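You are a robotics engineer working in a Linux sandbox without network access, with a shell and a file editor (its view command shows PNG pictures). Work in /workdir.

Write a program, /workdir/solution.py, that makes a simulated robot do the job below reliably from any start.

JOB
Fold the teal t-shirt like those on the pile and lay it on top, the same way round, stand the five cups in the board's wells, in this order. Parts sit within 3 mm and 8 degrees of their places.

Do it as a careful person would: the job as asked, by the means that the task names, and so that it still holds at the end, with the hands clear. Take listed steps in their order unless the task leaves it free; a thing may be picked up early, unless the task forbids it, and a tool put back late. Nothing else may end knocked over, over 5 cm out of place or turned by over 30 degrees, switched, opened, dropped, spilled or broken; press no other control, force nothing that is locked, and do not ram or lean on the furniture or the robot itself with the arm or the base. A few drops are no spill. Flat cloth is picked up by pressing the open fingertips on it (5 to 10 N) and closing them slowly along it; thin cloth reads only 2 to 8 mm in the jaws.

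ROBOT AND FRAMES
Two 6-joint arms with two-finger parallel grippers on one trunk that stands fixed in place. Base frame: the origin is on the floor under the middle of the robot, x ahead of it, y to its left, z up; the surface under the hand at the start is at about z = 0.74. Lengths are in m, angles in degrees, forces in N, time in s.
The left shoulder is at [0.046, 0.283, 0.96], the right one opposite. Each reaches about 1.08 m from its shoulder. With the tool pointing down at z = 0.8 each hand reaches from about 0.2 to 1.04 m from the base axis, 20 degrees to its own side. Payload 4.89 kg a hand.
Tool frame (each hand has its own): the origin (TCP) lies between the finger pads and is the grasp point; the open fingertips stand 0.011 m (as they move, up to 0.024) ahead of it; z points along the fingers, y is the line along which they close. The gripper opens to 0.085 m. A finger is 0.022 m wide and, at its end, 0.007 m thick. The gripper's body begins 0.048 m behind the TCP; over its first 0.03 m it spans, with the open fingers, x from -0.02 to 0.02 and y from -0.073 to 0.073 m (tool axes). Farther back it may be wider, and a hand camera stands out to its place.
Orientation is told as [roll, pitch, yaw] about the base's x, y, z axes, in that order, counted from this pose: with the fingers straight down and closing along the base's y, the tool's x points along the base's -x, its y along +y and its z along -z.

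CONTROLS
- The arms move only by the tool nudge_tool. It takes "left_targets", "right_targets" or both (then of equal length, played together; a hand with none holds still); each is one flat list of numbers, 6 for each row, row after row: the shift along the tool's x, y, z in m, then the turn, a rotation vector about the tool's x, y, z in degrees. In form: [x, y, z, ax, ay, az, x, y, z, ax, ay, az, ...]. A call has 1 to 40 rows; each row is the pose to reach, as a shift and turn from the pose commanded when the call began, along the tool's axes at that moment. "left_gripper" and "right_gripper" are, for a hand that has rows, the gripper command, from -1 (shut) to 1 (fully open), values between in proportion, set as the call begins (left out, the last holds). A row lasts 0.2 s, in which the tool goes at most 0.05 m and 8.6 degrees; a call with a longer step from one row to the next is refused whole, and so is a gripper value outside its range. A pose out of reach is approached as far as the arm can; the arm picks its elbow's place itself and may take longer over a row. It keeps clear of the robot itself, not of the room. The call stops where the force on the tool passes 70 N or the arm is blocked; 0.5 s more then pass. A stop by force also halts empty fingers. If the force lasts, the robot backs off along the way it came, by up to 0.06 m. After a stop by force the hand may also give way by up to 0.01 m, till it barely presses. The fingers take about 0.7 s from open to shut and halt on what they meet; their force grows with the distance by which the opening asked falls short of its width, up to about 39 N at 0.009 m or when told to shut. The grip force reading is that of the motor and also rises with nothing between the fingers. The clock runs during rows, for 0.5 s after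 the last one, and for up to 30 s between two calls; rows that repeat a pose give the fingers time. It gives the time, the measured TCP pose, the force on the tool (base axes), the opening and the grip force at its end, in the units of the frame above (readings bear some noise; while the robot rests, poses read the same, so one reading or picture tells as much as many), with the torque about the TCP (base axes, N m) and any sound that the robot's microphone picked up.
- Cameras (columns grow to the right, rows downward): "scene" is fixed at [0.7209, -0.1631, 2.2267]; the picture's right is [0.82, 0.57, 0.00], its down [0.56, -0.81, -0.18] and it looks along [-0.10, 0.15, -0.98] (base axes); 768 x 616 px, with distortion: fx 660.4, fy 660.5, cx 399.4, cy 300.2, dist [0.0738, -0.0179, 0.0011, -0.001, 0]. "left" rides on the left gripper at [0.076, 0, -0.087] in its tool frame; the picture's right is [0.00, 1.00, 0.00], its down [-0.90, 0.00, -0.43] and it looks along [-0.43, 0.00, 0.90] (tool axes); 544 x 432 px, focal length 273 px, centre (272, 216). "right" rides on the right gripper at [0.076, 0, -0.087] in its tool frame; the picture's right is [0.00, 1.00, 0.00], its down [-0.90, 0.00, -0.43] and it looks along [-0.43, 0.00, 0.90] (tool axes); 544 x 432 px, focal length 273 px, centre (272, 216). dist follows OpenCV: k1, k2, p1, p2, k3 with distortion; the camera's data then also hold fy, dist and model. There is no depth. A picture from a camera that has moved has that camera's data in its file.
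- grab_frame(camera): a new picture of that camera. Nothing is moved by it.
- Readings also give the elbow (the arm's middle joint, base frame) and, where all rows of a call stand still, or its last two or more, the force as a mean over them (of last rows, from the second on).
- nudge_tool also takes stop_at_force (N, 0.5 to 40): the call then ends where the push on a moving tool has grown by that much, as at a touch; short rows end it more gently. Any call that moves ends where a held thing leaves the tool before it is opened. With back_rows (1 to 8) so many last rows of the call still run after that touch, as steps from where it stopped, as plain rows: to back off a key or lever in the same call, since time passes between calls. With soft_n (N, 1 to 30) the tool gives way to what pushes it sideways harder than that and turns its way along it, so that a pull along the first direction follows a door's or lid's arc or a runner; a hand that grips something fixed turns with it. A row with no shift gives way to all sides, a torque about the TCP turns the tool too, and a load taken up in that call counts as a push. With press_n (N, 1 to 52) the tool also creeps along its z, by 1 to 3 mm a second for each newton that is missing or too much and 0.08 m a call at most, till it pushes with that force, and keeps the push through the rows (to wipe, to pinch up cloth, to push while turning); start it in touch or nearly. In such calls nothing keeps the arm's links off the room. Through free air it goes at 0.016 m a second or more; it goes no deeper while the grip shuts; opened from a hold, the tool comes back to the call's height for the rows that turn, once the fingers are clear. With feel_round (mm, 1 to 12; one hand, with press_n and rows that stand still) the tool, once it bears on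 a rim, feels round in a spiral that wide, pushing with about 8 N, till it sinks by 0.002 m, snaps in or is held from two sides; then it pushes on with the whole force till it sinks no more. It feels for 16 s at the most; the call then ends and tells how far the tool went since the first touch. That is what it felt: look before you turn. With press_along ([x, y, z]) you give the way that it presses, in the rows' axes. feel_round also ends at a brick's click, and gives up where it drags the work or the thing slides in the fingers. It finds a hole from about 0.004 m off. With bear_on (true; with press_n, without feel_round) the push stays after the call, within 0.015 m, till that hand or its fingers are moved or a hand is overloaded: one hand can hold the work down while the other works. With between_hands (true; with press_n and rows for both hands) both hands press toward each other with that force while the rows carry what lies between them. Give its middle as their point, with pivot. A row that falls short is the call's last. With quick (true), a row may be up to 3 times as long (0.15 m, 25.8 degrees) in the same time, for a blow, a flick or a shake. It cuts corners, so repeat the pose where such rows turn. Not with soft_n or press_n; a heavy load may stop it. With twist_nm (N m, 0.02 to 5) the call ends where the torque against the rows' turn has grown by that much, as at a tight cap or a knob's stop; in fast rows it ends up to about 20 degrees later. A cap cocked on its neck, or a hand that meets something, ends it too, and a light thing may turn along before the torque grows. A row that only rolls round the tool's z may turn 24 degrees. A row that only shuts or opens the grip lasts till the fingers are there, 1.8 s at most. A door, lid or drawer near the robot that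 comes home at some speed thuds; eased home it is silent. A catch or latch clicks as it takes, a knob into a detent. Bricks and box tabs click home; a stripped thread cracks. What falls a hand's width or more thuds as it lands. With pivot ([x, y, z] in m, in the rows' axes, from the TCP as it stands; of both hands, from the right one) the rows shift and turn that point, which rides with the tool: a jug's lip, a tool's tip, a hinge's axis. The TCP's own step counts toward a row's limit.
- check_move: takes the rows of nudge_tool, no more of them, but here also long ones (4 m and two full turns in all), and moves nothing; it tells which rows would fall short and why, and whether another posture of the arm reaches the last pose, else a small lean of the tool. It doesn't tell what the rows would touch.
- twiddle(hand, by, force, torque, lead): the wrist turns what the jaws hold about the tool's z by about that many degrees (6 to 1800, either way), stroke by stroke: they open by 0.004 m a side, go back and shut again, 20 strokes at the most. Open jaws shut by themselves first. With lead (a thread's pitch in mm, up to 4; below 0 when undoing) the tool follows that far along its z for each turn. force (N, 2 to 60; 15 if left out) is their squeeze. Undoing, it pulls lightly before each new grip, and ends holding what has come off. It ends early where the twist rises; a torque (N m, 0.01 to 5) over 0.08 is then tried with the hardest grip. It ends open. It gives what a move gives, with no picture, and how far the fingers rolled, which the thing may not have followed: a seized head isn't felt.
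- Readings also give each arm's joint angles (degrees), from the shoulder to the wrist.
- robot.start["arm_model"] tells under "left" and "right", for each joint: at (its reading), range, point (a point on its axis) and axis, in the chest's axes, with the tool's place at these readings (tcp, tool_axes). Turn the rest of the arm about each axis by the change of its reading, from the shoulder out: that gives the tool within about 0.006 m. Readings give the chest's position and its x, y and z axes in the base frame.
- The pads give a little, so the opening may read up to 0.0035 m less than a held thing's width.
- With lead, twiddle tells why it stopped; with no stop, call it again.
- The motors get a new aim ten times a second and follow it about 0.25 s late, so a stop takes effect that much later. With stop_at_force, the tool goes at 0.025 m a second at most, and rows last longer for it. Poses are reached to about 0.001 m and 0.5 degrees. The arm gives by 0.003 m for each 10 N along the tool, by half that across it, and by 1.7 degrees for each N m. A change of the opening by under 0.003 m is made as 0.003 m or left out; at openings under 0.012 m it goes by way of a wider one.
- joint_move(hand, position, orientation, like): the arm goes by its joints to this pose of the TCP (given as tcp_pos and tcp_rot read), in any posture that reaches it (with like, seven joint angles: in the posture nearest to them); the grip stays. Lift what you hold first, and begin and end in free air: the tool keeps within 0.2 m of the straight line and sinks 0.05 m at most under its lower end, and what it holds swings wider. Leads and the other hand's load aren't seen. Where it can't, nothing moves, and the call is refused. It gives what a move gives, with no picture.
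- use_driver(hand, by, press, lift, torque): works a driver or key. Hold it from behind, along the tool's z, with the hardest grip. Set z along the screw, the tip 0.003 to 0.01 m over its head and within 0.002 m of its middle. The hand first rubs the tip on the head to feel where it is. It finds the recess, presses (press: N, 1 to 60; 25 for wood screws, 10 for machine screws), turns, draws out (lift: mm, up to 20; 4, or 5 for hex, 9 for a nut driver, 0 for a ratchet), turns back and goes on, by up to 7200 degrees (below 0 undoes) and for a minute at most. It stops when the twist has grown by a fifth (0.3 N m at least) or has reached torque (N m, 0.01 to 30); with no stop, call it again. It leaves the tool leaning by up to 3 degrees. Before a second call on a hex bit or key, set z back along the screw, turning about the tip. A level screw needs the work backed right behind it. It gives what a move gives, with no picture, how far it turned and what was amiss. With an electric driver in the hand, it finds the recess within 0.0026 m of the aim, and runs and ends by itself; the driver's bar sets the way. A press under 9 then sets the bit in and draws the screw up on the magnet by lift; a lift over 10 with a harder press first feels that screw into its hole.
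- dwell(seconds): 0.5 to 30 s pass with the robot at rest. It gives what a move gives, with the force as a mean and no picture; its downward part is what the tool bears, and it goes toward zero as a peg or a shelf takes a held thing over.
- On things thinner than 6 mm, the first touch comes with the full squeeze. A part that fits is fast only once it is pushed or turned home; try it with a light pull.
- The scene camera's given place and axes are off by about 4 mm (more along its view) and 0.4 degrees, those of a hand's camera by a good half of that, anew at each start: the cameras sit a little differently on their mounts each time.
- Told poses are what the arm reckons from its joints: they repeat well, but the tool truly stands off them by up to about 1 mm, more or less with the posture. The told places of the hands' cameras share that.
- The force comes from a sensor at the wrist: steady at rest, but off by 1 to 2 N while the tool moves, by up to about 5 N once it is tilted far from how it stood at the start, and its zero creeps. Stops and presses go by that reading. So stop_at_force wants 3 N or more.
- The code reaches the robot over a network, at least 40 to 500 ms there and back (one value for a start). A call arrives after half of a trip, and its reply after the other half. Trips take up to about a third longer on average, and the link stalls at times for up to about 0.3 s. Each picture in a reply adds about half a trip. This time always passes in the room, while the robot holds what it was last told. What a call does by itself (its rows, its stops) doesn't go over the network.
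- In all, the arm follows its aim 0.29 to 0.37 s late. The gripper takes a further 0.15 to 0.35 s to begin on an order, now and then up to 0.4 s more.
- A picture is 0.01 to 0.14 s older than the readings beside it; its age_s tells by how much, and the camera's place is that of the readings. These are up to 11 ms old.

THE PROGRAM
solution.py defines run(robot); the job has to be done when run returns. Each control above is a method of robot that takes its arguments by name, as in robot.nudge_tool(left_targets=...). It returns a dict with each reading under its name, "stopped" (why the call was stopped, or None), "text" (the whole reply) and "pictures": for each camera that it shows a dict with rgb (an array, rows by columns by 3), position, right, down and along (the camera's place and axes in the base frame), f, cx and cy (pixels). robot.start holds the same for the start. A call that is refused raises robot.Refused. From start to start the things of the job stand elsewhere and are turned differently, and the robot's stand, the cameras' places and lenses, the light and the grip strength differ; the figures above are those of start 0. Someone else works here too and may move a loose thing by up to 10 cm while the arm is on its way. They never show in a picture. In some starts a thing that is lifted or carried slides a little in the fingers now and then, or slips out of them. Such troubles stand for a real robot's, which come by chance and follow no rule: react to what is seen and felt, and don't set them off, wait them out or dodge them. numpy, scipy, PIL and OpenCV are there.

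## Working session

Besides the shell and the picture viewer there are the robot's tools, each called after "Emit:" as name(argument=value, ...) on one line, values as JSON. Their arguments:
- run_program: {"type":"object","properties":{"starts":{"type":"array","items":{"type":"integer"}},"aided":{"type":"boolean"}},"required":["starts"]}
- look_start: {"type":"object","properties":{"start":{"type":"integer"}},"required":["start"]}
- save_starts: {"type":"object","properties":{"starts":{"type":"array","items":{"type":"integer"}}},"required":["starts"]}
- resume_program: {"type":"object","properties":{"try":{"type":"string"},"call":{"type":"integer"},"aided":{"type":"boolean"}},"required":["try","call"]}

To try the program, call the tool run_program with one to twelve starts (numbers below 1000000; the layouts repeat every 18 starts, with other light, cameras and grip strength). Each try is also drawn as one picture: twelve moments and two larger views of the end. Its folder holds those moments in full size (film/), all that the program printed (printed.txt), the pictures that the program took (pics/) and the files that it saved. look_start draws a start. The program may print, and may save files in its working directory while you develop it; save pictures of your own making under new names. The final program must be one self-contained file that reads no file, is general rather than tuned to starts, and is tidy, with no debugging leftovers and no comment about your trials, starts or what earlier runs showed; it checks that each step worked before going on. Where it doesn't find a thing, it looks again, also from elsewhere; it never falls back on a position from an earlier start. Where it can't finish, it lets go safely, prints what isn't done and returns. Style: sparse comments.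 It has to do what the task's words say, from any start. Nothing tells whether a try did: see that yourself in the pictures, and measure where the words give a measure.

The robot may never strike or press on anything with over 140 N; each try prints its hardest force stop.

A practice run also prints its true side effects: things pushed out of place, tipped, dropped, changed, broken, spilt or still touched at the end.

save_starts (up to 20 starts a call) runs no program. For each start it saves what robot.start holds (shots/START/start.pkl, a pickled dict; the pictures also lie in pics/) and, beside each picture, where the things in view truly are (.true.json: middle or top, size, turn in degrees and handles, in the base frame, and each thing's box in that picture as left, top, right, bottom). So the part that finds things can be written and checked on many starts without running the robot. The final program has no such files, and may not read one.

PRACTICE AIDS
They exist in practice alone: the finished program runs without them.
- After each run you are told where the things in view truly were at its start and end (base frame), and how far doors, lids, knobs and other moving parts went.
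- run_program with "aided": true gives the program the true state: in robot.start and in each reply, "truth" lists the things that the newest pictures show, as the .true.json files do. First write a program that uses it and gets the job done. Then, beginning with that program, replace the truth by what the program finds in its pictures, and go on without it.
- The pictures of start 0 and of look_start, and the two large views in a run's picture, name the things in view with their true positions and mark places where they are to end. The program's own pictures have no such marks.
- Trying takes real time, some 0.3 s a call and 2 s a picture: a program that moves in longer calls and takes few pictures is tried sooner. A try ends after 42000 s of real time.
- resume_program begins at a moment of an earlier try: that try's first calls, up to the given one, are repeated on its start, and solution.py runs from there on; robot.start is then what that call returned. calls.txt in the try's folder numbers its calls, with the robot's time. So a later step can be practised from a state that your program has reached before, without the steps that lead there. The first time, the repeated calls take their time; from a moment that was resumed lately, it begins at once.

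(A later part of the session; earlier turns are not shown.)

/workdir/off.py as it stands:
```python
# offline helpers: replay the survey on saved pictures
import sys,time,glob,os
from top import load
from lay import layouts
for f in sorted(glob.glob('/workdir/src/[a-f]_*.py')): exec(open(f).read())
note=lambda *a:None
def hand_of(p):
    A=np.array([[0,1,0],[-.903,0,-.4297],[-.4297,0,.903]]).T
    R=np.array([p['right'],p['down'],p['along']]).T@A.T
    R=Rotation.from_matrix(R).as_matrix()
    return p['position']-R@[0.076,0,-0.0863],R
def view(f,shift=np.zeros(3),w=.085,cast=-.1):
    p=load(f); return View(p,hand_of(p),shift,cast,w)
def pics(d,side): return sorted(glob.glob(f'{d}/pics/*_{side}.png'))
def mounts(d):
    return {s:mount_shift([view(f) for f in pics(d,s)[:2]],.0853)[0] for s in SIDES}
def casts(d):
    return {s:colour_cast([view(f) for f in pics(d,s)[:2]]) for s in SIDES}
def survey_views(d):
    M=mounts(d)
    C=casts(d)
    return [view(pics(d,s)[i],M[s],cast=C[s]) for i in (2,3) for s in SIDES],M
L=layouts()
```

Emit:
run_program(starts=[390,392,393,395,396,397,398,401,402,403,404,405])

```text
start 390: the program ran to its end; ended at 581 s after 327 calls; force stops 0; side effects: none; picture: runs/061_start390/film.png
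truly, at the start (base frame, m): teal t-shirt middle [0.834, 0.05, 0.742], its own corners (two of the hem, then the upper outer ends) [[1.066, 0.216, 0.742], [1.065, -0.117, 0.742], [0.719, -0.203, 0.743], [0.719, 0.302, 0.743]], the middle of its top edge [0.631, 0.05, 0.742], 100% lying open; prize board middle [0.77, 0.452, 0.75], turned 106.0 degrees; prize cup middle [0.622, -0.333, 0.771], turned -151.0 degrees; prize cup middle [0.635, -0.404, 0.771], turned -166.0 degrees; prize cup middle [0.701, -0.475, 0.771], turned 112.0 degrees; prize cup middle [0.678, -0.303, 0.771], turned 93.0 degrees; prize cup middle [0.641, -0.218, 0.771], turned 16.0 degrees; folded teal t-shirt middle [0.887, -0.34, 0.771], turned -98.0 degrees; folded teal t-shirt middle [0.881, -0.345, 0.75], turned -100.0 degrees
truly, at the end (base frame, m): teal t-shirt middle [0.875, -0.324, 0.795], its own corners (two of the hem, then the upper outer ends) [[0.948, -0.33, 0.792], [0.916, -0.38, 0.8], [0.948, -0.345, 0.794], [0.952, -0.31, 0.804]], the middle of its top edge [0.986, -0.326, 0.783], 30% lying open; prize board middle [0.771, 0.452, 0.75], turned 106.0 degrees; prize cup middle [0.722, 0.437, 0.785], turned -164.0 degrees; prize cup middle [0.67, 0.423, 0.785], turned -165.0 degrees; prize cup middle [0.772, 0.452, 0.785], turned 106.0 degrees; prize cup middle [0.821, 0.466, 0.785], turned 105.0 degrees; prize cup middle [0.871, 0.48, 0.785], turned 16.0 degrees

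start 392: the program ran to its end; ended at 745 s after 402 calls; force stops 0; side effects: none; picture: runs/061_start392/film.png
truly, at the start (base frame, m): teal t-shirt middle [0.834, -0.05, 0.742], its own corners (two of the hem, then the upper outer ends) [[1.066, 0.116, 0.742], [1.065, -0.217, 0.742], [0.719, -0.303, 0.743], [0.719, 0.202, 0.743]], the middle of its top edge [0.631, -0.05, 0.742], 100% lying open; prize board middle [0.825, 0.417, 0.75], turned -136.0 degrees; prize cup middle [0.609, -0.536, 0.771], turned -117.0 degrees; prize cup middle [0.635, -0.357, 0.771], turned -172.0 degrees; prize cup middle [0.751, -0.486, 0.771], turned -144.0 degrees; prize cup middle [0.669, -0.548, 0.771], turned -170.0 degrees; prize cup middle [0.712, -0.405, 0.771], turned -97.0 degrees
truly, at the end (base frame, m): teal t-shirt middle [0.945, -0.407, 0.794], its own corners (two of the hem, then the upper outer ends) [[1.017, -0.389, 0.796], [1.007, -0.469, 0.788], [1.014, -0.447, 0.801], [0.979, -0.405, 0.805]], the middle of its top edge [1.061, -0.433, 0.783], 31% lying open; prize board middle [0.825, 0.417, 0.75], turned -136.0 degrees; prize cup middle [0.789, 0.453, 0.785], turned -136.0 degrees; prize cup middle [0.898, 0.343, 0.785], turned 134.0 degrees; prize cup middle [0.753, 0.49, 0.785], turned 135.0 degrees; prize cup middle [0.825, 0.417, 0.785], turned -136.0 degrees; prize cup middle [0.861, 0.38, 0.785], turned -136.0 degrees

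start 393: the program ran to its end; ended at 633 s after 334 calls; force stops 0; side effects: none; picture: runs/061_start393/film.png
truly, at the start (base frame, m): teal t-shirt middle [0.784, 0.0, 0.742], its own corners (two of the hem, then the upper outer ends) [[1.016, 0.166, 0.742], [1.015, -0.167, 0.742], [0.669, -0.253, 0.743], [0.669, 0.252, 0.743]], the middle of its top edge [0.581, 0.0, 0.742], 100% lying open; prize board middle [0.721, 0.438, 0.75], turned -148.0 degrees; prize cup middle [0.58, -0.315, 0.771], turned 79.0 degrees; prize cup middle [0.677, -0.311, 0.771], turned -143.0 degrees; prize cup middle [0.578, -0.396, 0.771], turned -75.0 degrees; prize cup middle [0.657, -0.463, 0.771], turned -136.0 degrees; prize cup middle [0.585, -0.471, 0.771], turned -57.0 degrees; folded teal t-shirt middle [0.896, -0.373, 0.771], turned -70.0 degrees; folded teal t-shirt middle [0.893, -0.381, 0.75], turned -72.0 degrees
truly, at the end (base frame, m): teal t-shirt middle [0.88, -0.37, 0.795], its own corners (two of the hem, then the upper outer ends) [[0.942, -0.323, 0.798], [0.947, -0.378, 0.795], [0.946, -0.385, 0.812], [0.924, -0.37, 0.798]], the middle of its top edge [0.982, -0.323, 0.783], 27% lying open; prize board middle [0.722, 0.438, 0.75], turned -147.0 degrees; prize cup middle [0.694, 0.482, 0.785], turned 33.0 degrees; prize cup middle [0.777, 0.351, 0.785], turned 123.0 degrees; prize cup middle [0.666, 0.525, 0.785], turned -148.0 degrees; prize cup middle [0.722, 0.437, 0.785], turned 123.0 degrees; prize cup middle [0.75, 0.394, 0.785], turned -148.0 degrees

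start 395: the program ran to its end; ended at 502 s after 297 calls; force stops 0; side effects: none; picture: runs/061_start395/film.png
truly, at the start (base frame, m): teal t-shirt middle [0.679, -0.026, 0.742], its own corners (two of the hem, then the upper outer ends) [[0.911, 0.139, 0.742], [0.91, -0.194, 0.742], [0.563, -0.278, 0.743], [0.565, 0.227, 0.743]], the middle of its top edge [0.476, -0.025, 0.742], 100% lying open; prize board middle [0.585, 0.277, 0.75], turned -83.0 degrees; prize cup middle [0.612, -0.532, 0.771], turned 125.0 degrees; prize cup middle [0.616, -0.341, 0.771], turned 124.0 degrees; prize cup middle [0.515, -0.282, 0.771], turned -70.0 degrees; prize cup middle [0.482, -0.542, 0.771], turned -41.0 degrees; prize cup middle [0.507, -0.446, 0.771], turned -126.0 degrees; folded teal t-shirt middle [0.81, -0.392, 0.771], turned -81.0 degrees; folded teal t-shirt middle [0.805, -0.398, 0.75], turned -84.0 degrees
truly, at the end (base frame, m): teal t-shirt middle [0.798, -0.384, 0.797], its own corners (two of the hem, then the upper outer ends) [[0.861, -0.364, 0.797], [0.862, -0.4, 0.791], [0.85, -0.373, 0.793], [0.829, -0.365, 0.789]], the middle of its top edge [0.908, -0.376, 0.783], 27% lying open; prize board middle [0.587, 0.278, 0.75], turned -83.0 degrees; prize cup middle [0.536, 0.27, 0.785], turned 98.0 degrees; prize cup middle [0.639, 0.284, 0.785], turned 98.0 degrees; prize cup middle [0.69, 0.292, 0.785], turned -82.0 degrees; prize cup middle [0.483, 0.263, 0.785], turned 7.0 degrees; prize cup middle [0.586, 0.277, 0.785], turned -83.0 degrees; folded teal t-shirt middle [0.81, -0.381, 0.771], turned -81.0 degrees; folded teal t-shirt middle [0.805, -0.385, 0.75], turned -83.0 degrees

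start 396: the program ran to its end; ended at 481 s after 281 calls; force stops 0; side effects: none; picture: runs/061_start396/film.png
truly, at the start (base frame, m): teal t-shirt middle [0.734, 0.05, 0.742], its own corners (two of the hem, then the upper outer ends) [[0.966, 0.216, 0.742], [0.965, -0.117, 0.742], [0.619, -0.203, 0.743], [0.619, 0.302, 0.743]], the middle of its top edge [0.531, 0.05, 0.742], 100% lying open; prize board middle [0.689, 0.433, 0.75], turned -73.0 degrees; prize cup middle [0.635, -0.308, 0.771], turned -105.0 degrees; prize cup middle [0.553, -0.217, 0.771], turned 48.0 degrees; prize cup middle [0.674, -0.387, 0.771], turned 13.0 degrees; prize cup middle [0.52, -0.391, 0.771], turned -89.0 degrees; prize cup middle [0.644, -0.486, 0.771], turned -74.0 degrees; folded teal t-shirt middle [0.87, -0.241, 0.771], turned -78.0 degrees; folded teal t-shirt middle [0.866, -0.248, 0.75], turned -80.0 degrees
truly, at the end (base frame, m): teal t-shirt middle [0.86, -0.244, 0.795], its own corners (two of the hem, then the upper outer ends) [[0.931, -0.195, 0.796], [0.953, -0.28, 0.789], [0.931, -0.237, 0.805], [0.925, -0.215, 0.807]], the middle of its top edge [0.958, -0.212, 0.783], 28% lying open; prize board middle [0.69, 0.434, 0.75], turned -73.0 degrees; prize cup middle [0.69, 0.434, 0.785], turned -73.0 degrees; prize cup middle [0.79, 0.464, 0.785], turned 107.0 degrees; prize cup middle [0.64, 0.418, 0.785], turned 17.0 degrees; prize cup middle [0.739, 0.449, 0.785], turned -73.0 degrees; prize cup middle [0.59, 0.403, 0.785], turned -74.0 degrees

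start 397: the program ran to its end; ended at 565 s after 299 calls; force stops 0; side effects: none; picture: runs/061_start397/film.png
truly, at the start (base frame, m): teal t-shirt middle [0.684, 0.0, 0.742], its own corners (two of the hem, then the upper outer ends) [[0.916, 0.166, 0.742], [0.915, -0.167, 0.742], [0.569, -0.253, 0.743], [0.569, 0.252, 0.743]], the middle of its top edge [0.481, 0.0, 0.742], 100% lying open; prize board middle [0.714, 0.39, 0.75], turned -142.0 degrees; prize cup middle [0.494, -0.275, 0.771], turned -141.0 degrees; prize cup middle [0.628, -0.385, 0.771], turned 145.0 degrees; prize cup middle [0.54, -0.357, 0.771], turned -99.0 degrees; prize cup middle [0.583, -0.543, 0.771], turned -109.0 degrees; prize cup middle [0.547, -0.48, 0.771], turned -103.0 degrees; folded teal t-shirt middle [0.807, -0.363, 0.771], turned -77.0 degrees; folded teal t-shirt middle [0.803, -0.37, 0.75], turned -79.0 degrees
truly, at the end (base frame, m): teal t-shirt middle [0.79, -0.358, 0.795], its own corners (two of the hem, then the upper outer ends) [[0.845, -0.329, 0.791], [0.878, -0.387, 0.788], [0.857, -0.361, 0.803], [0.846, -0.299, 0.806]], the middle of its top edge [0.902, -0.335, 0.783], 29% lying open; prize board middle [0.714, 0.39, 0.75], turned -142.0 degrees; prize cup middle [0.715, 0.391, 0.785], turned 129.0 degrees; prize cup middle [0.682, 0.432, 0.785], turned 128.0 degrees; prize cup middle [0.779, 0.309, 0.785], turned -141.0 degrees; prize cup middle [0.65, 0.472, 0.785], turned -142.0 degrees; prize cup middle [0.747, 0.35, 0.785], turned -142.0 degrees; folded teal t-shirt middle [0.803, -0.354, 0.771], turned -75.0 degrees; folded teal t-shirt middle [0.799, -0.358, 0.75], turned -78.0 degrees

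start 398: the program ran to its end; ended at 631 s after 369 calls; force stops 0; side effects: none; picture: runs/061_start398/film.png
truly, at the start (base frame, m): teal t-shirt middle [0.834, 0.0, 0.742], its own corners (two of the hem, then the upper outer ends) [[1.066, 0.166, 0.742], [1.065, -0.167, 0.742], [0.719, -0.253, 0.743], [0.719, 0.252, 0.743]], the middle of its top edge [0.631, 0.0, 0.742], 100% lying open; prize board middle [0.794, 0.436, 0.75], turned 35.0 degrees; prize cup middle [0.636, -0.365, 0.771], turned -117.0 degrees; prize cup middle [0.726, -0.456, 0.771], turned 159.0 degrees; prize cup middle [0.778, -0.526, 0.771], turned -95.0 degrees; prize cup middle [0.811, -0.323, 0.771], turned -117.0 degrees; prize cup middle [0.849, -0.201, 0.771], turned 105.0 degrees; folded teal t-shirt middle [0.974, -0.354, 0.771], turned -86.0 degrees
truly, at the end (base frame, m): teal t-shirt middle [0.962, -0.349, 0.795], its own corners (two of the hem, then the upper outer ends) [[1.027, -0.331, 0.79], [1.029, -0.36, 0.794], [1.001, -0.377, 0.79], [1.02, -0.331, 0.809]], the middle of its top edge [1.07, -0.337, 0.783], 28% lying open; prize board middle [0.794, 0.436, 0.75], turned 35.0 degrees; prize cup middle [0.794, 0.436, 0.785], turned -145.0 degrees; prize cup middle [0.765, 0.478, 0.785], turned 124.0 degrees; prize cup middle [0.823, 0.392, 0.785], turned -145.0 degrees; prize cup middle [0.735, 0.522, 0.785], turned -146.0 degrees; prize cup middle [0.854, 0.35, 0.785], turned 35.0 degrees

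start 401: the program ran to its end; ended at 524 s after 266 calls; force stops 0; side effects: none; picture: runs/061_start401/film.png
truly, at the start (base frame, m): teal t-shirt middle [0.684, 0.05, 0.742], its own corners (two of the hem, then the upper outer ends) [[0.916, 0.216, 0.742], [0.915, -0.117, 0.742], [0.569, -0.203, 0.743], [0.569, 0.302, 0.743]], the middle of its top edge [0.481, 0.05, 0.742], 100% lying open; prize board middle [0.749, 0.432, 0.75], turned -172.0 degrees; prize cup middle [0.672, -0.459, 0.771], turned -148.0 degrees; prize cup middle [0.494, -0.184, 0.771], turned -74.0 degrees; prize cup middle [0.643, -0.239, 0.771], turned 59.0 degrees; prize cup middle [0.578, -0.373, 0.771], turned -13.0 degrees; prize cup middle [0.55, -0.438, 0.771], turned 40.0 degrees; folded teal t-shirt middle [0.822, -0.303, 0.771], turned -98.0 degrees; folded teal t-shirt middle [0.815, -0.308, 0.75], turned -100.0 degrees
truly, at the end (base frame, m): teal t-shirt middle [0.811, -0.304, 0.796], its own corners (two of the hem, then the upper outer ends) [[0.882, -0.284, 0.79], [0.859, -0.329, 0.8], [0.865, -0.345, 0.803], [0.886, -0.256, 0.8]], the middle of its top edge [0.927, -0.307, 0.783], 29% lying open; prize board middle [0.749, 0.432, 0.75], turned -172.0 degrees; prize cup middle [0.734, 0.534, 0.785], turned 98.0 degrees; prize cup middle [0.763, 0.328, 0.785], turned -172.0 degrees; prize cup middle [0.756, 0.381, 0.785], turned 8.0 degrees; prize cup middle [0.741, 0.484, 0.785], turned -81.0 degrees; prize cup middle [0.749, 0.432, 0.785], turned -81.0 degrees

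start 402: the program ran to its end; ended at 891 s after 480 calls; force stops 0; side effects: none; picture: runs/061_start402/film.png
truly, at the start (base frame, m): teal t-shirt middle [0.784, 0.0, 0.742], its own corners (two of the hem, then the upper outer ends) [[1.016, 0.166, 0.742], [1.015, -0.167, 0.742], [0.669, -0.253, 0.743], [0.669, 0.252, 0.743]], the middle of its top edge [0.581, 0.0, 0.742], 100% lying open; prize board middle [0.776, 0.404, 0.75], turned -47.0 degrees; prize cup middle [0.576, -0.291, 0.771], turned 149.0 degrees; prize cup middle [0.565, -0.362, 0.771], turned -77.0 degrees; prize cup middle [0.611, -0.485, 0.771], turned 120.0 degrees; prize cup middle [0.623, -0.361, 0.771], turned -108.0 degrees; prize cup middle [0.564, -0.429, 0.771], turned -89.0 degrees; folded teal t-shirt middle [0.954, -0.358, 0.771], turned -86.0 degrees; folded teal t-shirt middle [0.949, -0.365, 0.75], turned -89.0 degrees
truly, at the end (base frame, m): teal t-shirt middle [0.943, -0.361, 0.795], its own corners (two of the hem, then the upper outer ends) [[1.011, -0.305, 0.793], [1.018, -0.36, 0.789], [1.031, -0.376, 0.803], [0.962, -0.322, 0.814]], the middle of its top edge [1.056, -0.336, 0.784], 29% lying open; prize board middle [0.761, 0.428, 0.75], turned -58.0 degrees; prize cup middle [0.805, 0.456, 0.785], turned -148.0 degrees; prize cup middle [0.672, 0.374, 0.785], turned -58.0 degrees; prize cup middle [0.761, 0.428, 0.785], turned 122.0 degrees; prize cup middle [0.849, 0.483, 0.785], turned 32.0 degrees; prize cup middle [0.717, 0.4, 0.785], turned -59.0 degrees

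start 403: the program ran to its end; ended at 759 s after 376 calls; force stops 0; side effects: none; picture: runs/061_start403/film.png
truly, at the start (base frame, m): teal t-shirt middle [0.834, 0.1, 0.742], its own corners (two of the hem, then the upper outer ends) [[1.066, 0.266, 0.742], [1.065, -0.067, 0.742], [0.719, -0.153, 0.743], [0.719, 0.352, 0.743]], the middle of its top edge [0.631, 0.1, 0.742], 100% lying open; prize board middle [0.853, 0.529, 0.75], turned 69.0 degrees; prize cup middle [0.701, -0.217, 0.771], turned -168.0 degrees; prize cup middle [0.623, -0.328, 0.771], turned -61.0 degrees; prize cup middle [0.726, -0.307, 0.771], turned -147.0 degrees; prize cup middle [0.68, -0.151, 0.771], turned 133.0 degrees; prize cup middle [0.646, -0.216, 0.771], turned -173.0 degrees
truly, at the end (base frame, m): teal t-shirt middle [0.912, -0.243, 0.797], its own corners (two of the hem, then the upper outer ends) [[1.001, -0.209, 0.793], [0.984, -0.333, 0.786], [0.965, -0.268, 0.817], [0.981, -0.246, 0.793]], the middle of its top edge [1.013, -0.242, 0.783], 27% lying open; prize board middle [0.853, 0.529, 0.75], turned 69.0 degrees; prize cup middle [0.902, 0.511, 0.785], turned 158.0 degrees; prize cup middle [0.805, 0.547, 0.785], turned -111.0 degrees; prize cup middle [0.853, 0.529, 0.785], turned 158.0 degrees; prize cup middle [0.756, 0.565, 0.785], turned 69.0 degrees; prize cup middle [0.95, 0.492, 0.785], turned 158.0 degrees

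start 404: the program ran to its end; ended at 647 s after 359 calls; force stops 0; side effects: none; picture: runs/061_start404/film.png
truly, at the start (base frame, m): teal t-shirt middle [0.784, 0.0, 0.742], its own corners (two of the hem, then the upper outer ends) [[1.016, 0.166, 0.742], [1.015, -0.167, 0.742], [0.669, -0.253, 0.743], [0.669, 0.252, 0.743]], the middle of its top edge [0.581, 0.0, 0.742], 100% lying open; prize board middle [0.725, 0.406, 0.75], turned -151.0 degrees; prize cup middle [0.584, -0.248, 0.771], turned -170.0 degrees; prize cup middle [0.698, -0.472, 0.771], turned -135.0 degrees; prize cup middle [0.58, -0.332, 0.771], turned -172.0 degrees; prize cup middle [0.682, -0.558, 0.771], turned -84.0 degrees; prize cup middle [0.602, -0.455, 0.771], turned -138.0 degrees; folded teal t-shirt middle [0.909, -0.338, 0.771], turned -77.0 degrees; folded teal t-shirt middle [0.905, -0.345, 0.75], turned -79.0 degrees
truly, at the end (base frame, m): teal t-shirt middle [0.895, -0.339, 0.795], its own corners (two of the hem, then the upper outer ends) [[0.927, -0.266, 0.793], [0.975, -0.373, 0.797], [0.937, -0.353, 0.81], [0.957, -0.317, 0.799]], the middle of its top edge [1.007, -0.306, 0.783], 29% lying open; prize board middle [0.724, 0.407, 0.75], turned -152.0 degrees; prize cup middle [0.724, 0.406, 0.785], turned -152.0 degrees; prize cup middle [0.699, 0.453, 0.785], turned 119.0 degrees; prize cup middle [0.773, 0.315, 0.785], turned 119.0 degrees; prize cup middle [0.749, 0.361, 0.785], turned -152.0 degrees; prize cup middle [0.674, 0.499, 0.785], turned 118.0 degrees

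start 405: the program ran to its end; ended at 731 s after 370 calls; force stops 0; side effects: none; picture: runs/061_start405/film.png
truly, at the start (base frame, m): teal t-shirt middle [0.834, 0.0, 0.742], its own corners (two of the hem, then the upper outer ends) [[1.066, 0.166, 0.742], [1.065, -0.167, 0.742], [0.719, -0.253, 0.743], [0.719, 0.252, 0.743]], the middle of its top edge [0.631, 0.0, 0.742], 100% lying open; prize board middle [0.77, 0.364, 0.75], turned -82.0 degrees; prize cup middle [0.691, -0.348, 0.771], turned -95.0 degrees; prize cup middle [0.765, -0.346, 0.771], turned -140.0 degrees; prize cup middle [0.632, -0.304, 0.771], turned 161.0 degrees; prize cup middle [0.656, -0.508, 0.771], turned -165.0 degrees; prize cup middle [0.712, -0.452, 0.771], turned 139.0 degrees
truly, at the end (base frame, m): teal t-shirt middle [0.977, -0.31, 0.797], its own corners (two of the hem, then the upper outer ends) [[1.008, -0.267, 0.802], [1.067, -0.334, 0.801], [1.013, -0.283, 0.798], [1.002, -0.23, 0.811]], the middle of its top edge [1.073, -0.254, 0.786], 29% lying open; prize board middle [0.77, 0.364, 0.75], turned -82.0 degrees; prize cup middle [0.873, 0.379, 0.785], turned -81.0 degrees; prize cup middle [0.719, 0.357, 0.785], turned -172.0 degrees; prize cup middle [0.822, 0.372, 0.785], turned -172.0 degrees; prize cup middle [0.77, 0.364, 0.785], turned -171.0 degrees; prize cup middle [0.668, 0.349, 0.785], turned -172.0 degrees
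```

```bash
cd /workdir && cmp solution.py keep/final_e.py && echo same && ls runs | tail -14 && cat rep9.py && cat endv.py && cat t24.py
```

```text
same
060_start1096
060_start1097
061_start390
061_start392
061_start393
061_start395
061_start396
061_start397
061_start398
061_start401
061_start402
061_start403
061_start404
061_start405
# stack outline after laying, in the frame of the pile as seen before (own fit), drawn + numbers
from off import *
cells=[]; S=.0012; R=[]
for d in sys.argv[1:]:
    M=mounts(d); C=casts(d); num=lambda f:int(f.split('/')[-1][:3])
    P=[(f,load(f)) for f in pics(d,'right')]
    k=[i for i,(f,p) in enumerate(P) if abs(hand_of(p)[0][2]-.8515)<.003 and abs(np.hypot(*tilt_and_yaw(hand_of(p)[1])[:2])-33.6)<1.5 and abs(tilt_and_yaw(hand_of(p)[1])[2]-94)<25]
    if not k or k[-1]+1>=len(P): print("skip",d); continue
    def aim(p):
        a=p['along']-0.257*p['down']; return p['position']+a*(0.74-p['position'][2])/a[2]
    f,p=[(f,p) for f,p in P[:k[-1]] if 1.02<hand_of(p)[0][2]<1.06 and num(f)>12 and abs(np.linalg.norm(aim(p)-p['position'])-.4)<.012][-1]
    v=view(f,M['right'],cast=C['right']); g=np.array([*aim(p)[:2],tilt_and_yaw(hand_of(p)[1])[2]])
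    pile,s=fit_pile([v],FOLDED,g,PILE_TOP)
    f,p=P[k[-1]+1]; v=view(f,M['right'],cast=C['right']); pts,rim=cloth_points(v,pile,.788); uv=local(pile,rim)
    e=1000*np.array([-uv[:,0].min()-.1145,uv[:,0].max()-.1145,uv[:,1].max()-.0945,-uv[:,1].min()-.0945]); R.append(e)
    US=np.arange(.145,-.145,-S); VS=np.arange(.13,-.13,-S)
    px=v.pixels(place(pile,np.stack(np.meshgrid(US,VS,indexing='ij'),-1),.788)).astype(np.float32)
    im=cv2.remap(p['rgb'][...,::-1].copy(),px[...,0],px[...,1],cv2.INTER_CUBIC)
    q=im.astype(float); m=(q[...,1]>q[...,2]*1.2); im=np.clip(q*125/np.median(q[...,1][m]),0,255).astype(np.uint8)
    b=box(.1145,.0945); cv2.polylines(im,[np.stack([(.13-b[:,1])/S,(.145-b[:,0])/S],1).astype(np.int32)],1,(0,0,255),1)
    cv2.putText(im,d.split('start')[-1]+' '+' '.join(f'{x:.0f}' for x in e),(4,14),0,.5,(255,0,0),1); cells.append(im)
print('near far left right (mm beyond the pile)',np.mean(R,0).round(1),np.std(R,0).round(1),np.abs(R).max(0).round())
while len(cells)%8: cells.append(cells[0]*0)
cv2.imwrite('v/m.jpg',np.vstack([np.hstack(cells[i:i+8]) for i in range(0,len(cells),8)]),[1,88])
# usage: endv.py dirs...  -> v/end.jpg : last right-camera view of the pile, rectified, plus the end crop of the scene film
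import sys
from off import *
ims=[]
for d in sys.argv[1:]:
    n=int(d.split('start')[1]); l=L[n%18]; pile=np.array([*l['pile'][:2],l['pile_az']])
    best=None
    for f in pics(d,'right')[::-1]:
        p=load(f); a=p['along']-0.257*p['down']; c=p['position']+a*(0.74-p['position'][2])/a[2]
        yaw=tilt_and_yaw(hand_of(p)[1])[2]
        if apart(c,pile)<0.1 and abs(np.linalg.norm(c-p['position'])-.4)<.04 and abs(wrap(yaw-pile[2]))<25: best=f;break
    if best is None: print('none',d); continue
    v=view(best); p=load(best)
    us=np.arange(.16,-.16,-.001); vs=np.arange(.14,-.14,-.001)
    uv=np.stack(np.meshgrid(us,vs,indexing='ij'),-1)
    px=v.pixels(place(pile,uv,0.80)).astype(np.float32)
    im=cv2.remap(p['rgb'][...,::-1].copy(),px[...,0],px[...,1],cv2.INTER_LINEAR)
    cv2.rectangle(im,(140-95,160-115),(140+95,160+115),(0,255,255),1)
    cv2.putText(im,f"{n} {os.path.basename(best)[:3]}",(3,14),0,.5,(0,0,255),1)
    ims.append(im)
while len(ims)%5 and len(ims)%4 and len(ims)%6: ims.append(np.zeros_like(ims[0]))
c=5 if len(ims)%5==0 else 4 if len(ims)%4==0 else 6
cv2.imwrite('v/end.jpg',np.vstack([np.hstack(ims[i:i+c]) for i in range(0,len(ims),c)]),[1,92])
from off import *
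import subprocess
d=sys.argv[1]; t0,t1=map(float,sys.argv[2:4])
T=[float(l.split()[1]) for l in open(d+'/calls.txt') if 'grab' in l]
fs=sorted(glob.glob(d+'/pics/*.png'))[3:]; keep=[]
for f,t in zip(fs,T):
    if t0<=t<=t1 and (len(sys.argv)<5 or sys.argv[4] in f):
        h=hand_of(load(f)); print(f.split('/')[-1][:5],round(t),np.round(h[0],3),np.round(tilt_and_yaw(h[1]))); keep.append(f)
subprocess.run(['python3','mont.py','v/m.jpg','4','270']+keep)
```

```bash
cd /workdir && ls runs/061_start402 runs/061_start402/pics | head -30 && python3 rep9.py runs/061_*; python3 endv.py runs/061_*
```

```text
runs/061_start402:
calls.txt
film
film.png
pics
printed.txt
solution.py

runs/061_start402/pics:
000_left.json
000_left.png
000_right.json
000_right.png
000_scene.json
000_scene.png
002_left.json
002_left.png
003_right.json
003_right.png
006_left.json
006_left.png
007_right.json
007_right.png
009_left.json
009_left.png
010_right.json
010_right.png
013_left.json
013_left.png
016_left.json
near far left right (mm beyond the pile) [4.7 0.4 2.7 5.5] [3.1 6.8 5.5 6.5] [12. 18. 12. 16.]
```

View /workdir/v/m.jpg

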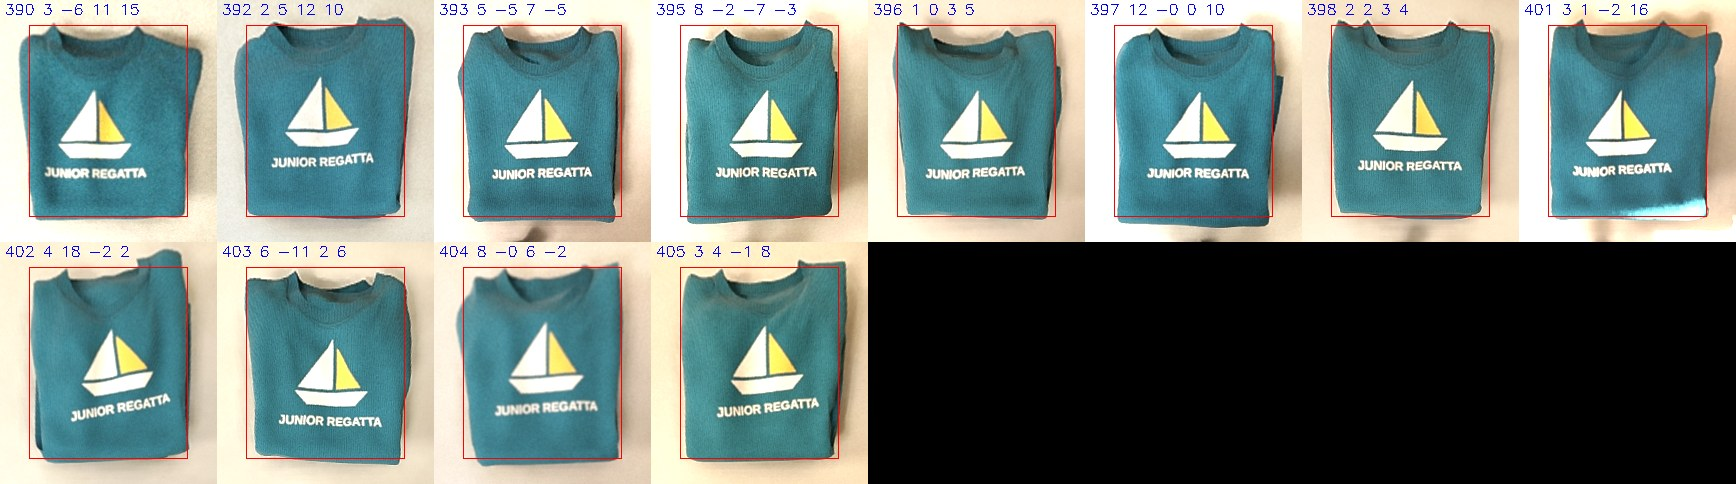

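View /workdir/v/end.jpg

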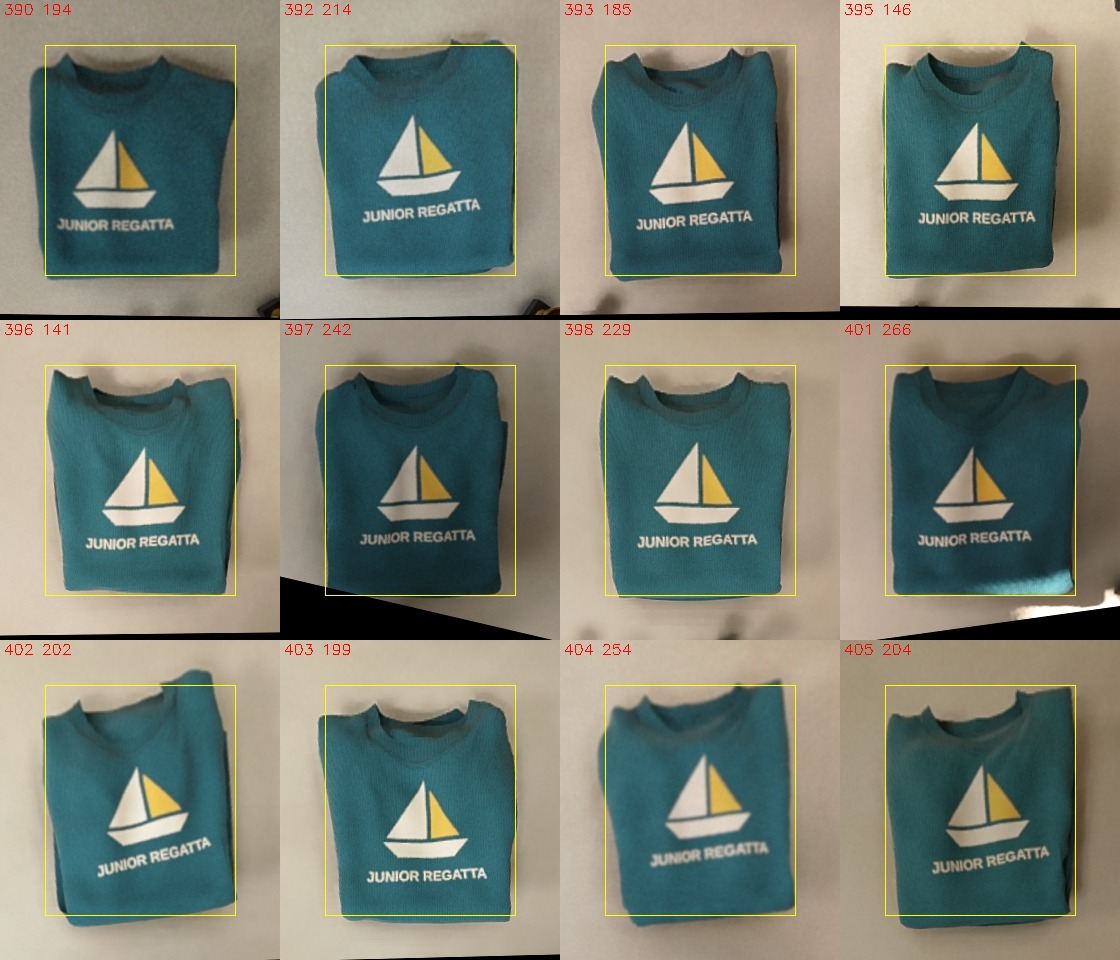

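View /workdir/runs/061_start402/film.png

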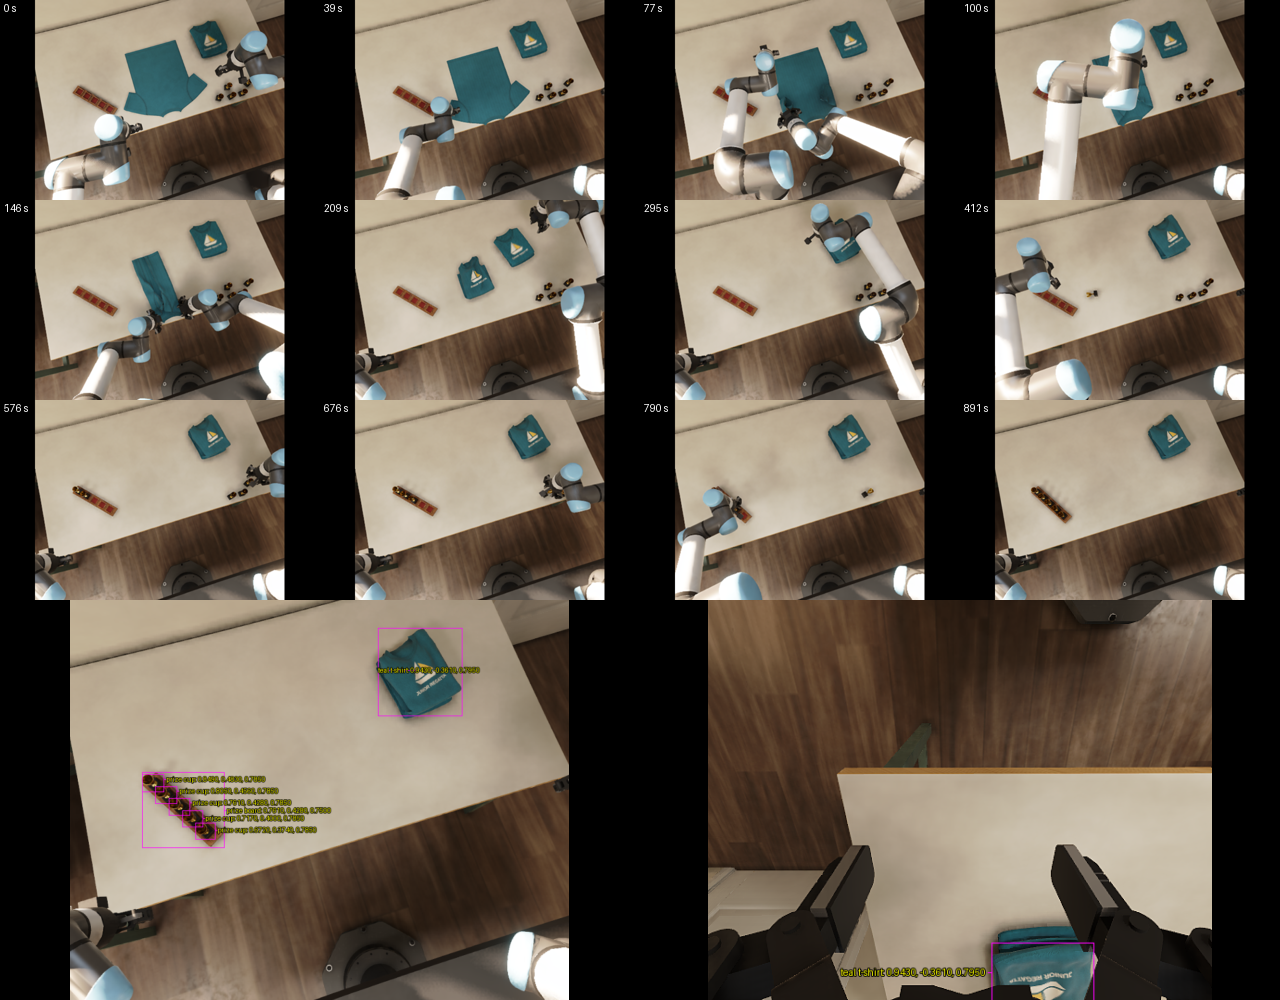

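```bash
cd /workdir; wc -l src/*; cat mkfinal.sh; cat rep7.py
```

```text
   84 src/a_geom.py
  312 src/b_view.py
  165 src/c_rig.py
  138 src/d_scene.py
  270 src/e_cups.py
  398 src/f_cloth.py
   17 src/g_main.py
 1384 total
#!/bin/bash
cd /workdir; cat src/[a-g]_*.py | grep -v -E '^\s*(if .*: )?note\(' > solution.py
python3 -m py_compile solution.py && ! grep -n -E 'note\(|top_z|truth' solution.py && wc -l solution.py && awk 'length>125{print "long",NR,length}' solution.py
# usage: rep7.py dirs... -> v/m.jpg : strip, package, on the pile (same scale) + widths
from off import *
cells=[]; S=.0013
def bright(im):
    g=im.astype(float); m=(g[...,1]>g[...,2]*1.2); return np.clip(g*125/np.median(g[...,1][m]),0,255).astype(np.uint8)
for d in sys.argv[1:]:
    P=[(f,load(f)) for f in pics(d,'left')]; M=mounts(d); C=casts(d)
    def aim(p):
        a=p['along']-0.257*p['down']; return p['position']+a*(0.75-p['position'][2])/a[2]
    num=lambda f:int(f.split('/')[-1][:3])
    ON=lambda p:abs(aim(p)[1]-L[int(d.split('start')[1])%18]['neck'][1]-.04)<.1
    big=[(f,p) for f,p in P if p['position'][2]>1.0 and num(f)>11 and .6>np.linalg.norm(aim(p)-p['position'])>.555 and ON(p)][-2:]
    def rect(v,p,fr,us,vs,z):
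        px=v.pixels(place(fr,np.stack(np.meshgrid(us,vs,indexing='ij'),-1),z)).astype(np.float32)
        return bright(cv2.remap(p['rgb'][...,::-1].copy(),px[...,0],px[...,1],cv2.INTER_CUBIC))
    def widths(pts,fr,us): 
        uv=local(fr,pts); return [int(1000*np.ptp(uv[abs(uv[:,0]-u)<.01,1])) for u in us]
    try:
        f,p=big[0]; v=view(f,M['left'],cast=C['left']); c=aim(p); pts=cloth_points(v,c,TABLE+.004)[0]; pts=pts[abs(pts[:,1]-c[1])<.13]
        fr,l,w=squared(pts,(c[0]-.19,c[1],0)); US=np.arange(.28,-.03,-S); VS=np.arange(.125,-.125,-S)
        a=rect(v,p,fr,US[::-1],VS,.745); w1=widths(pts,fr,(.03,.09,.2))
        f,p=[(f,p) for f,p in P if num(f)>num(big[1][0]) and .37<np.linalg.norm(aim(p)-p['position'])<.41][0]
        v=view(f,M['left'],cast=C['left']); c=aim(p); pts=cloth_points(v,c+(.05,0,0),TABLE+.012)[0]; pts=pts[abs(pts[:,1]-c[1])<.115]
        fr,l,w=squared(pts,(c[0]-.05,c[1],0)); b=rect(v,p,fr,US,VS,.752); w2=widths(pts,fr,(.19,.12,.03))
        g=[g for g in pics(d,'right') if num(g)>num(f) and load(g)['position'][2]>1.02][0]; p=load(g); v=view(g,M['right'],cast=C['right']); c=aim(p)
        pts=cloth_points(v,c,.79)[0]; yaw=tilt_and_yaw(hand_of(p)[1])[2]; fr,l,w=squared(pts,(*(c-.11*heading(yaw))[:2],yaw)); e=rect(v,p,fr,US,VS,.79); w3=widths(pts,fr,(.19,.12,.03))
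    except Exception as x: print(d,'fail',x); continue
    print(d.split('/')[-1],int(d.split('start')[1])%18,w1,w2,w3,int(1000*w))
    row=np.hstack([a,b,e]); cv2.putText(row,d.split('/')[-1],(10,14),0,.5,(255,0,0),1); cells.append(row)
while len(cells)%3: cells.append(cells[0]*0)
cv2.imwrite('v/m.jpg',np.vstack([np.hstack(cells[i:i+3]) for i in range(0,len(cells),3)]),[1,88])
```

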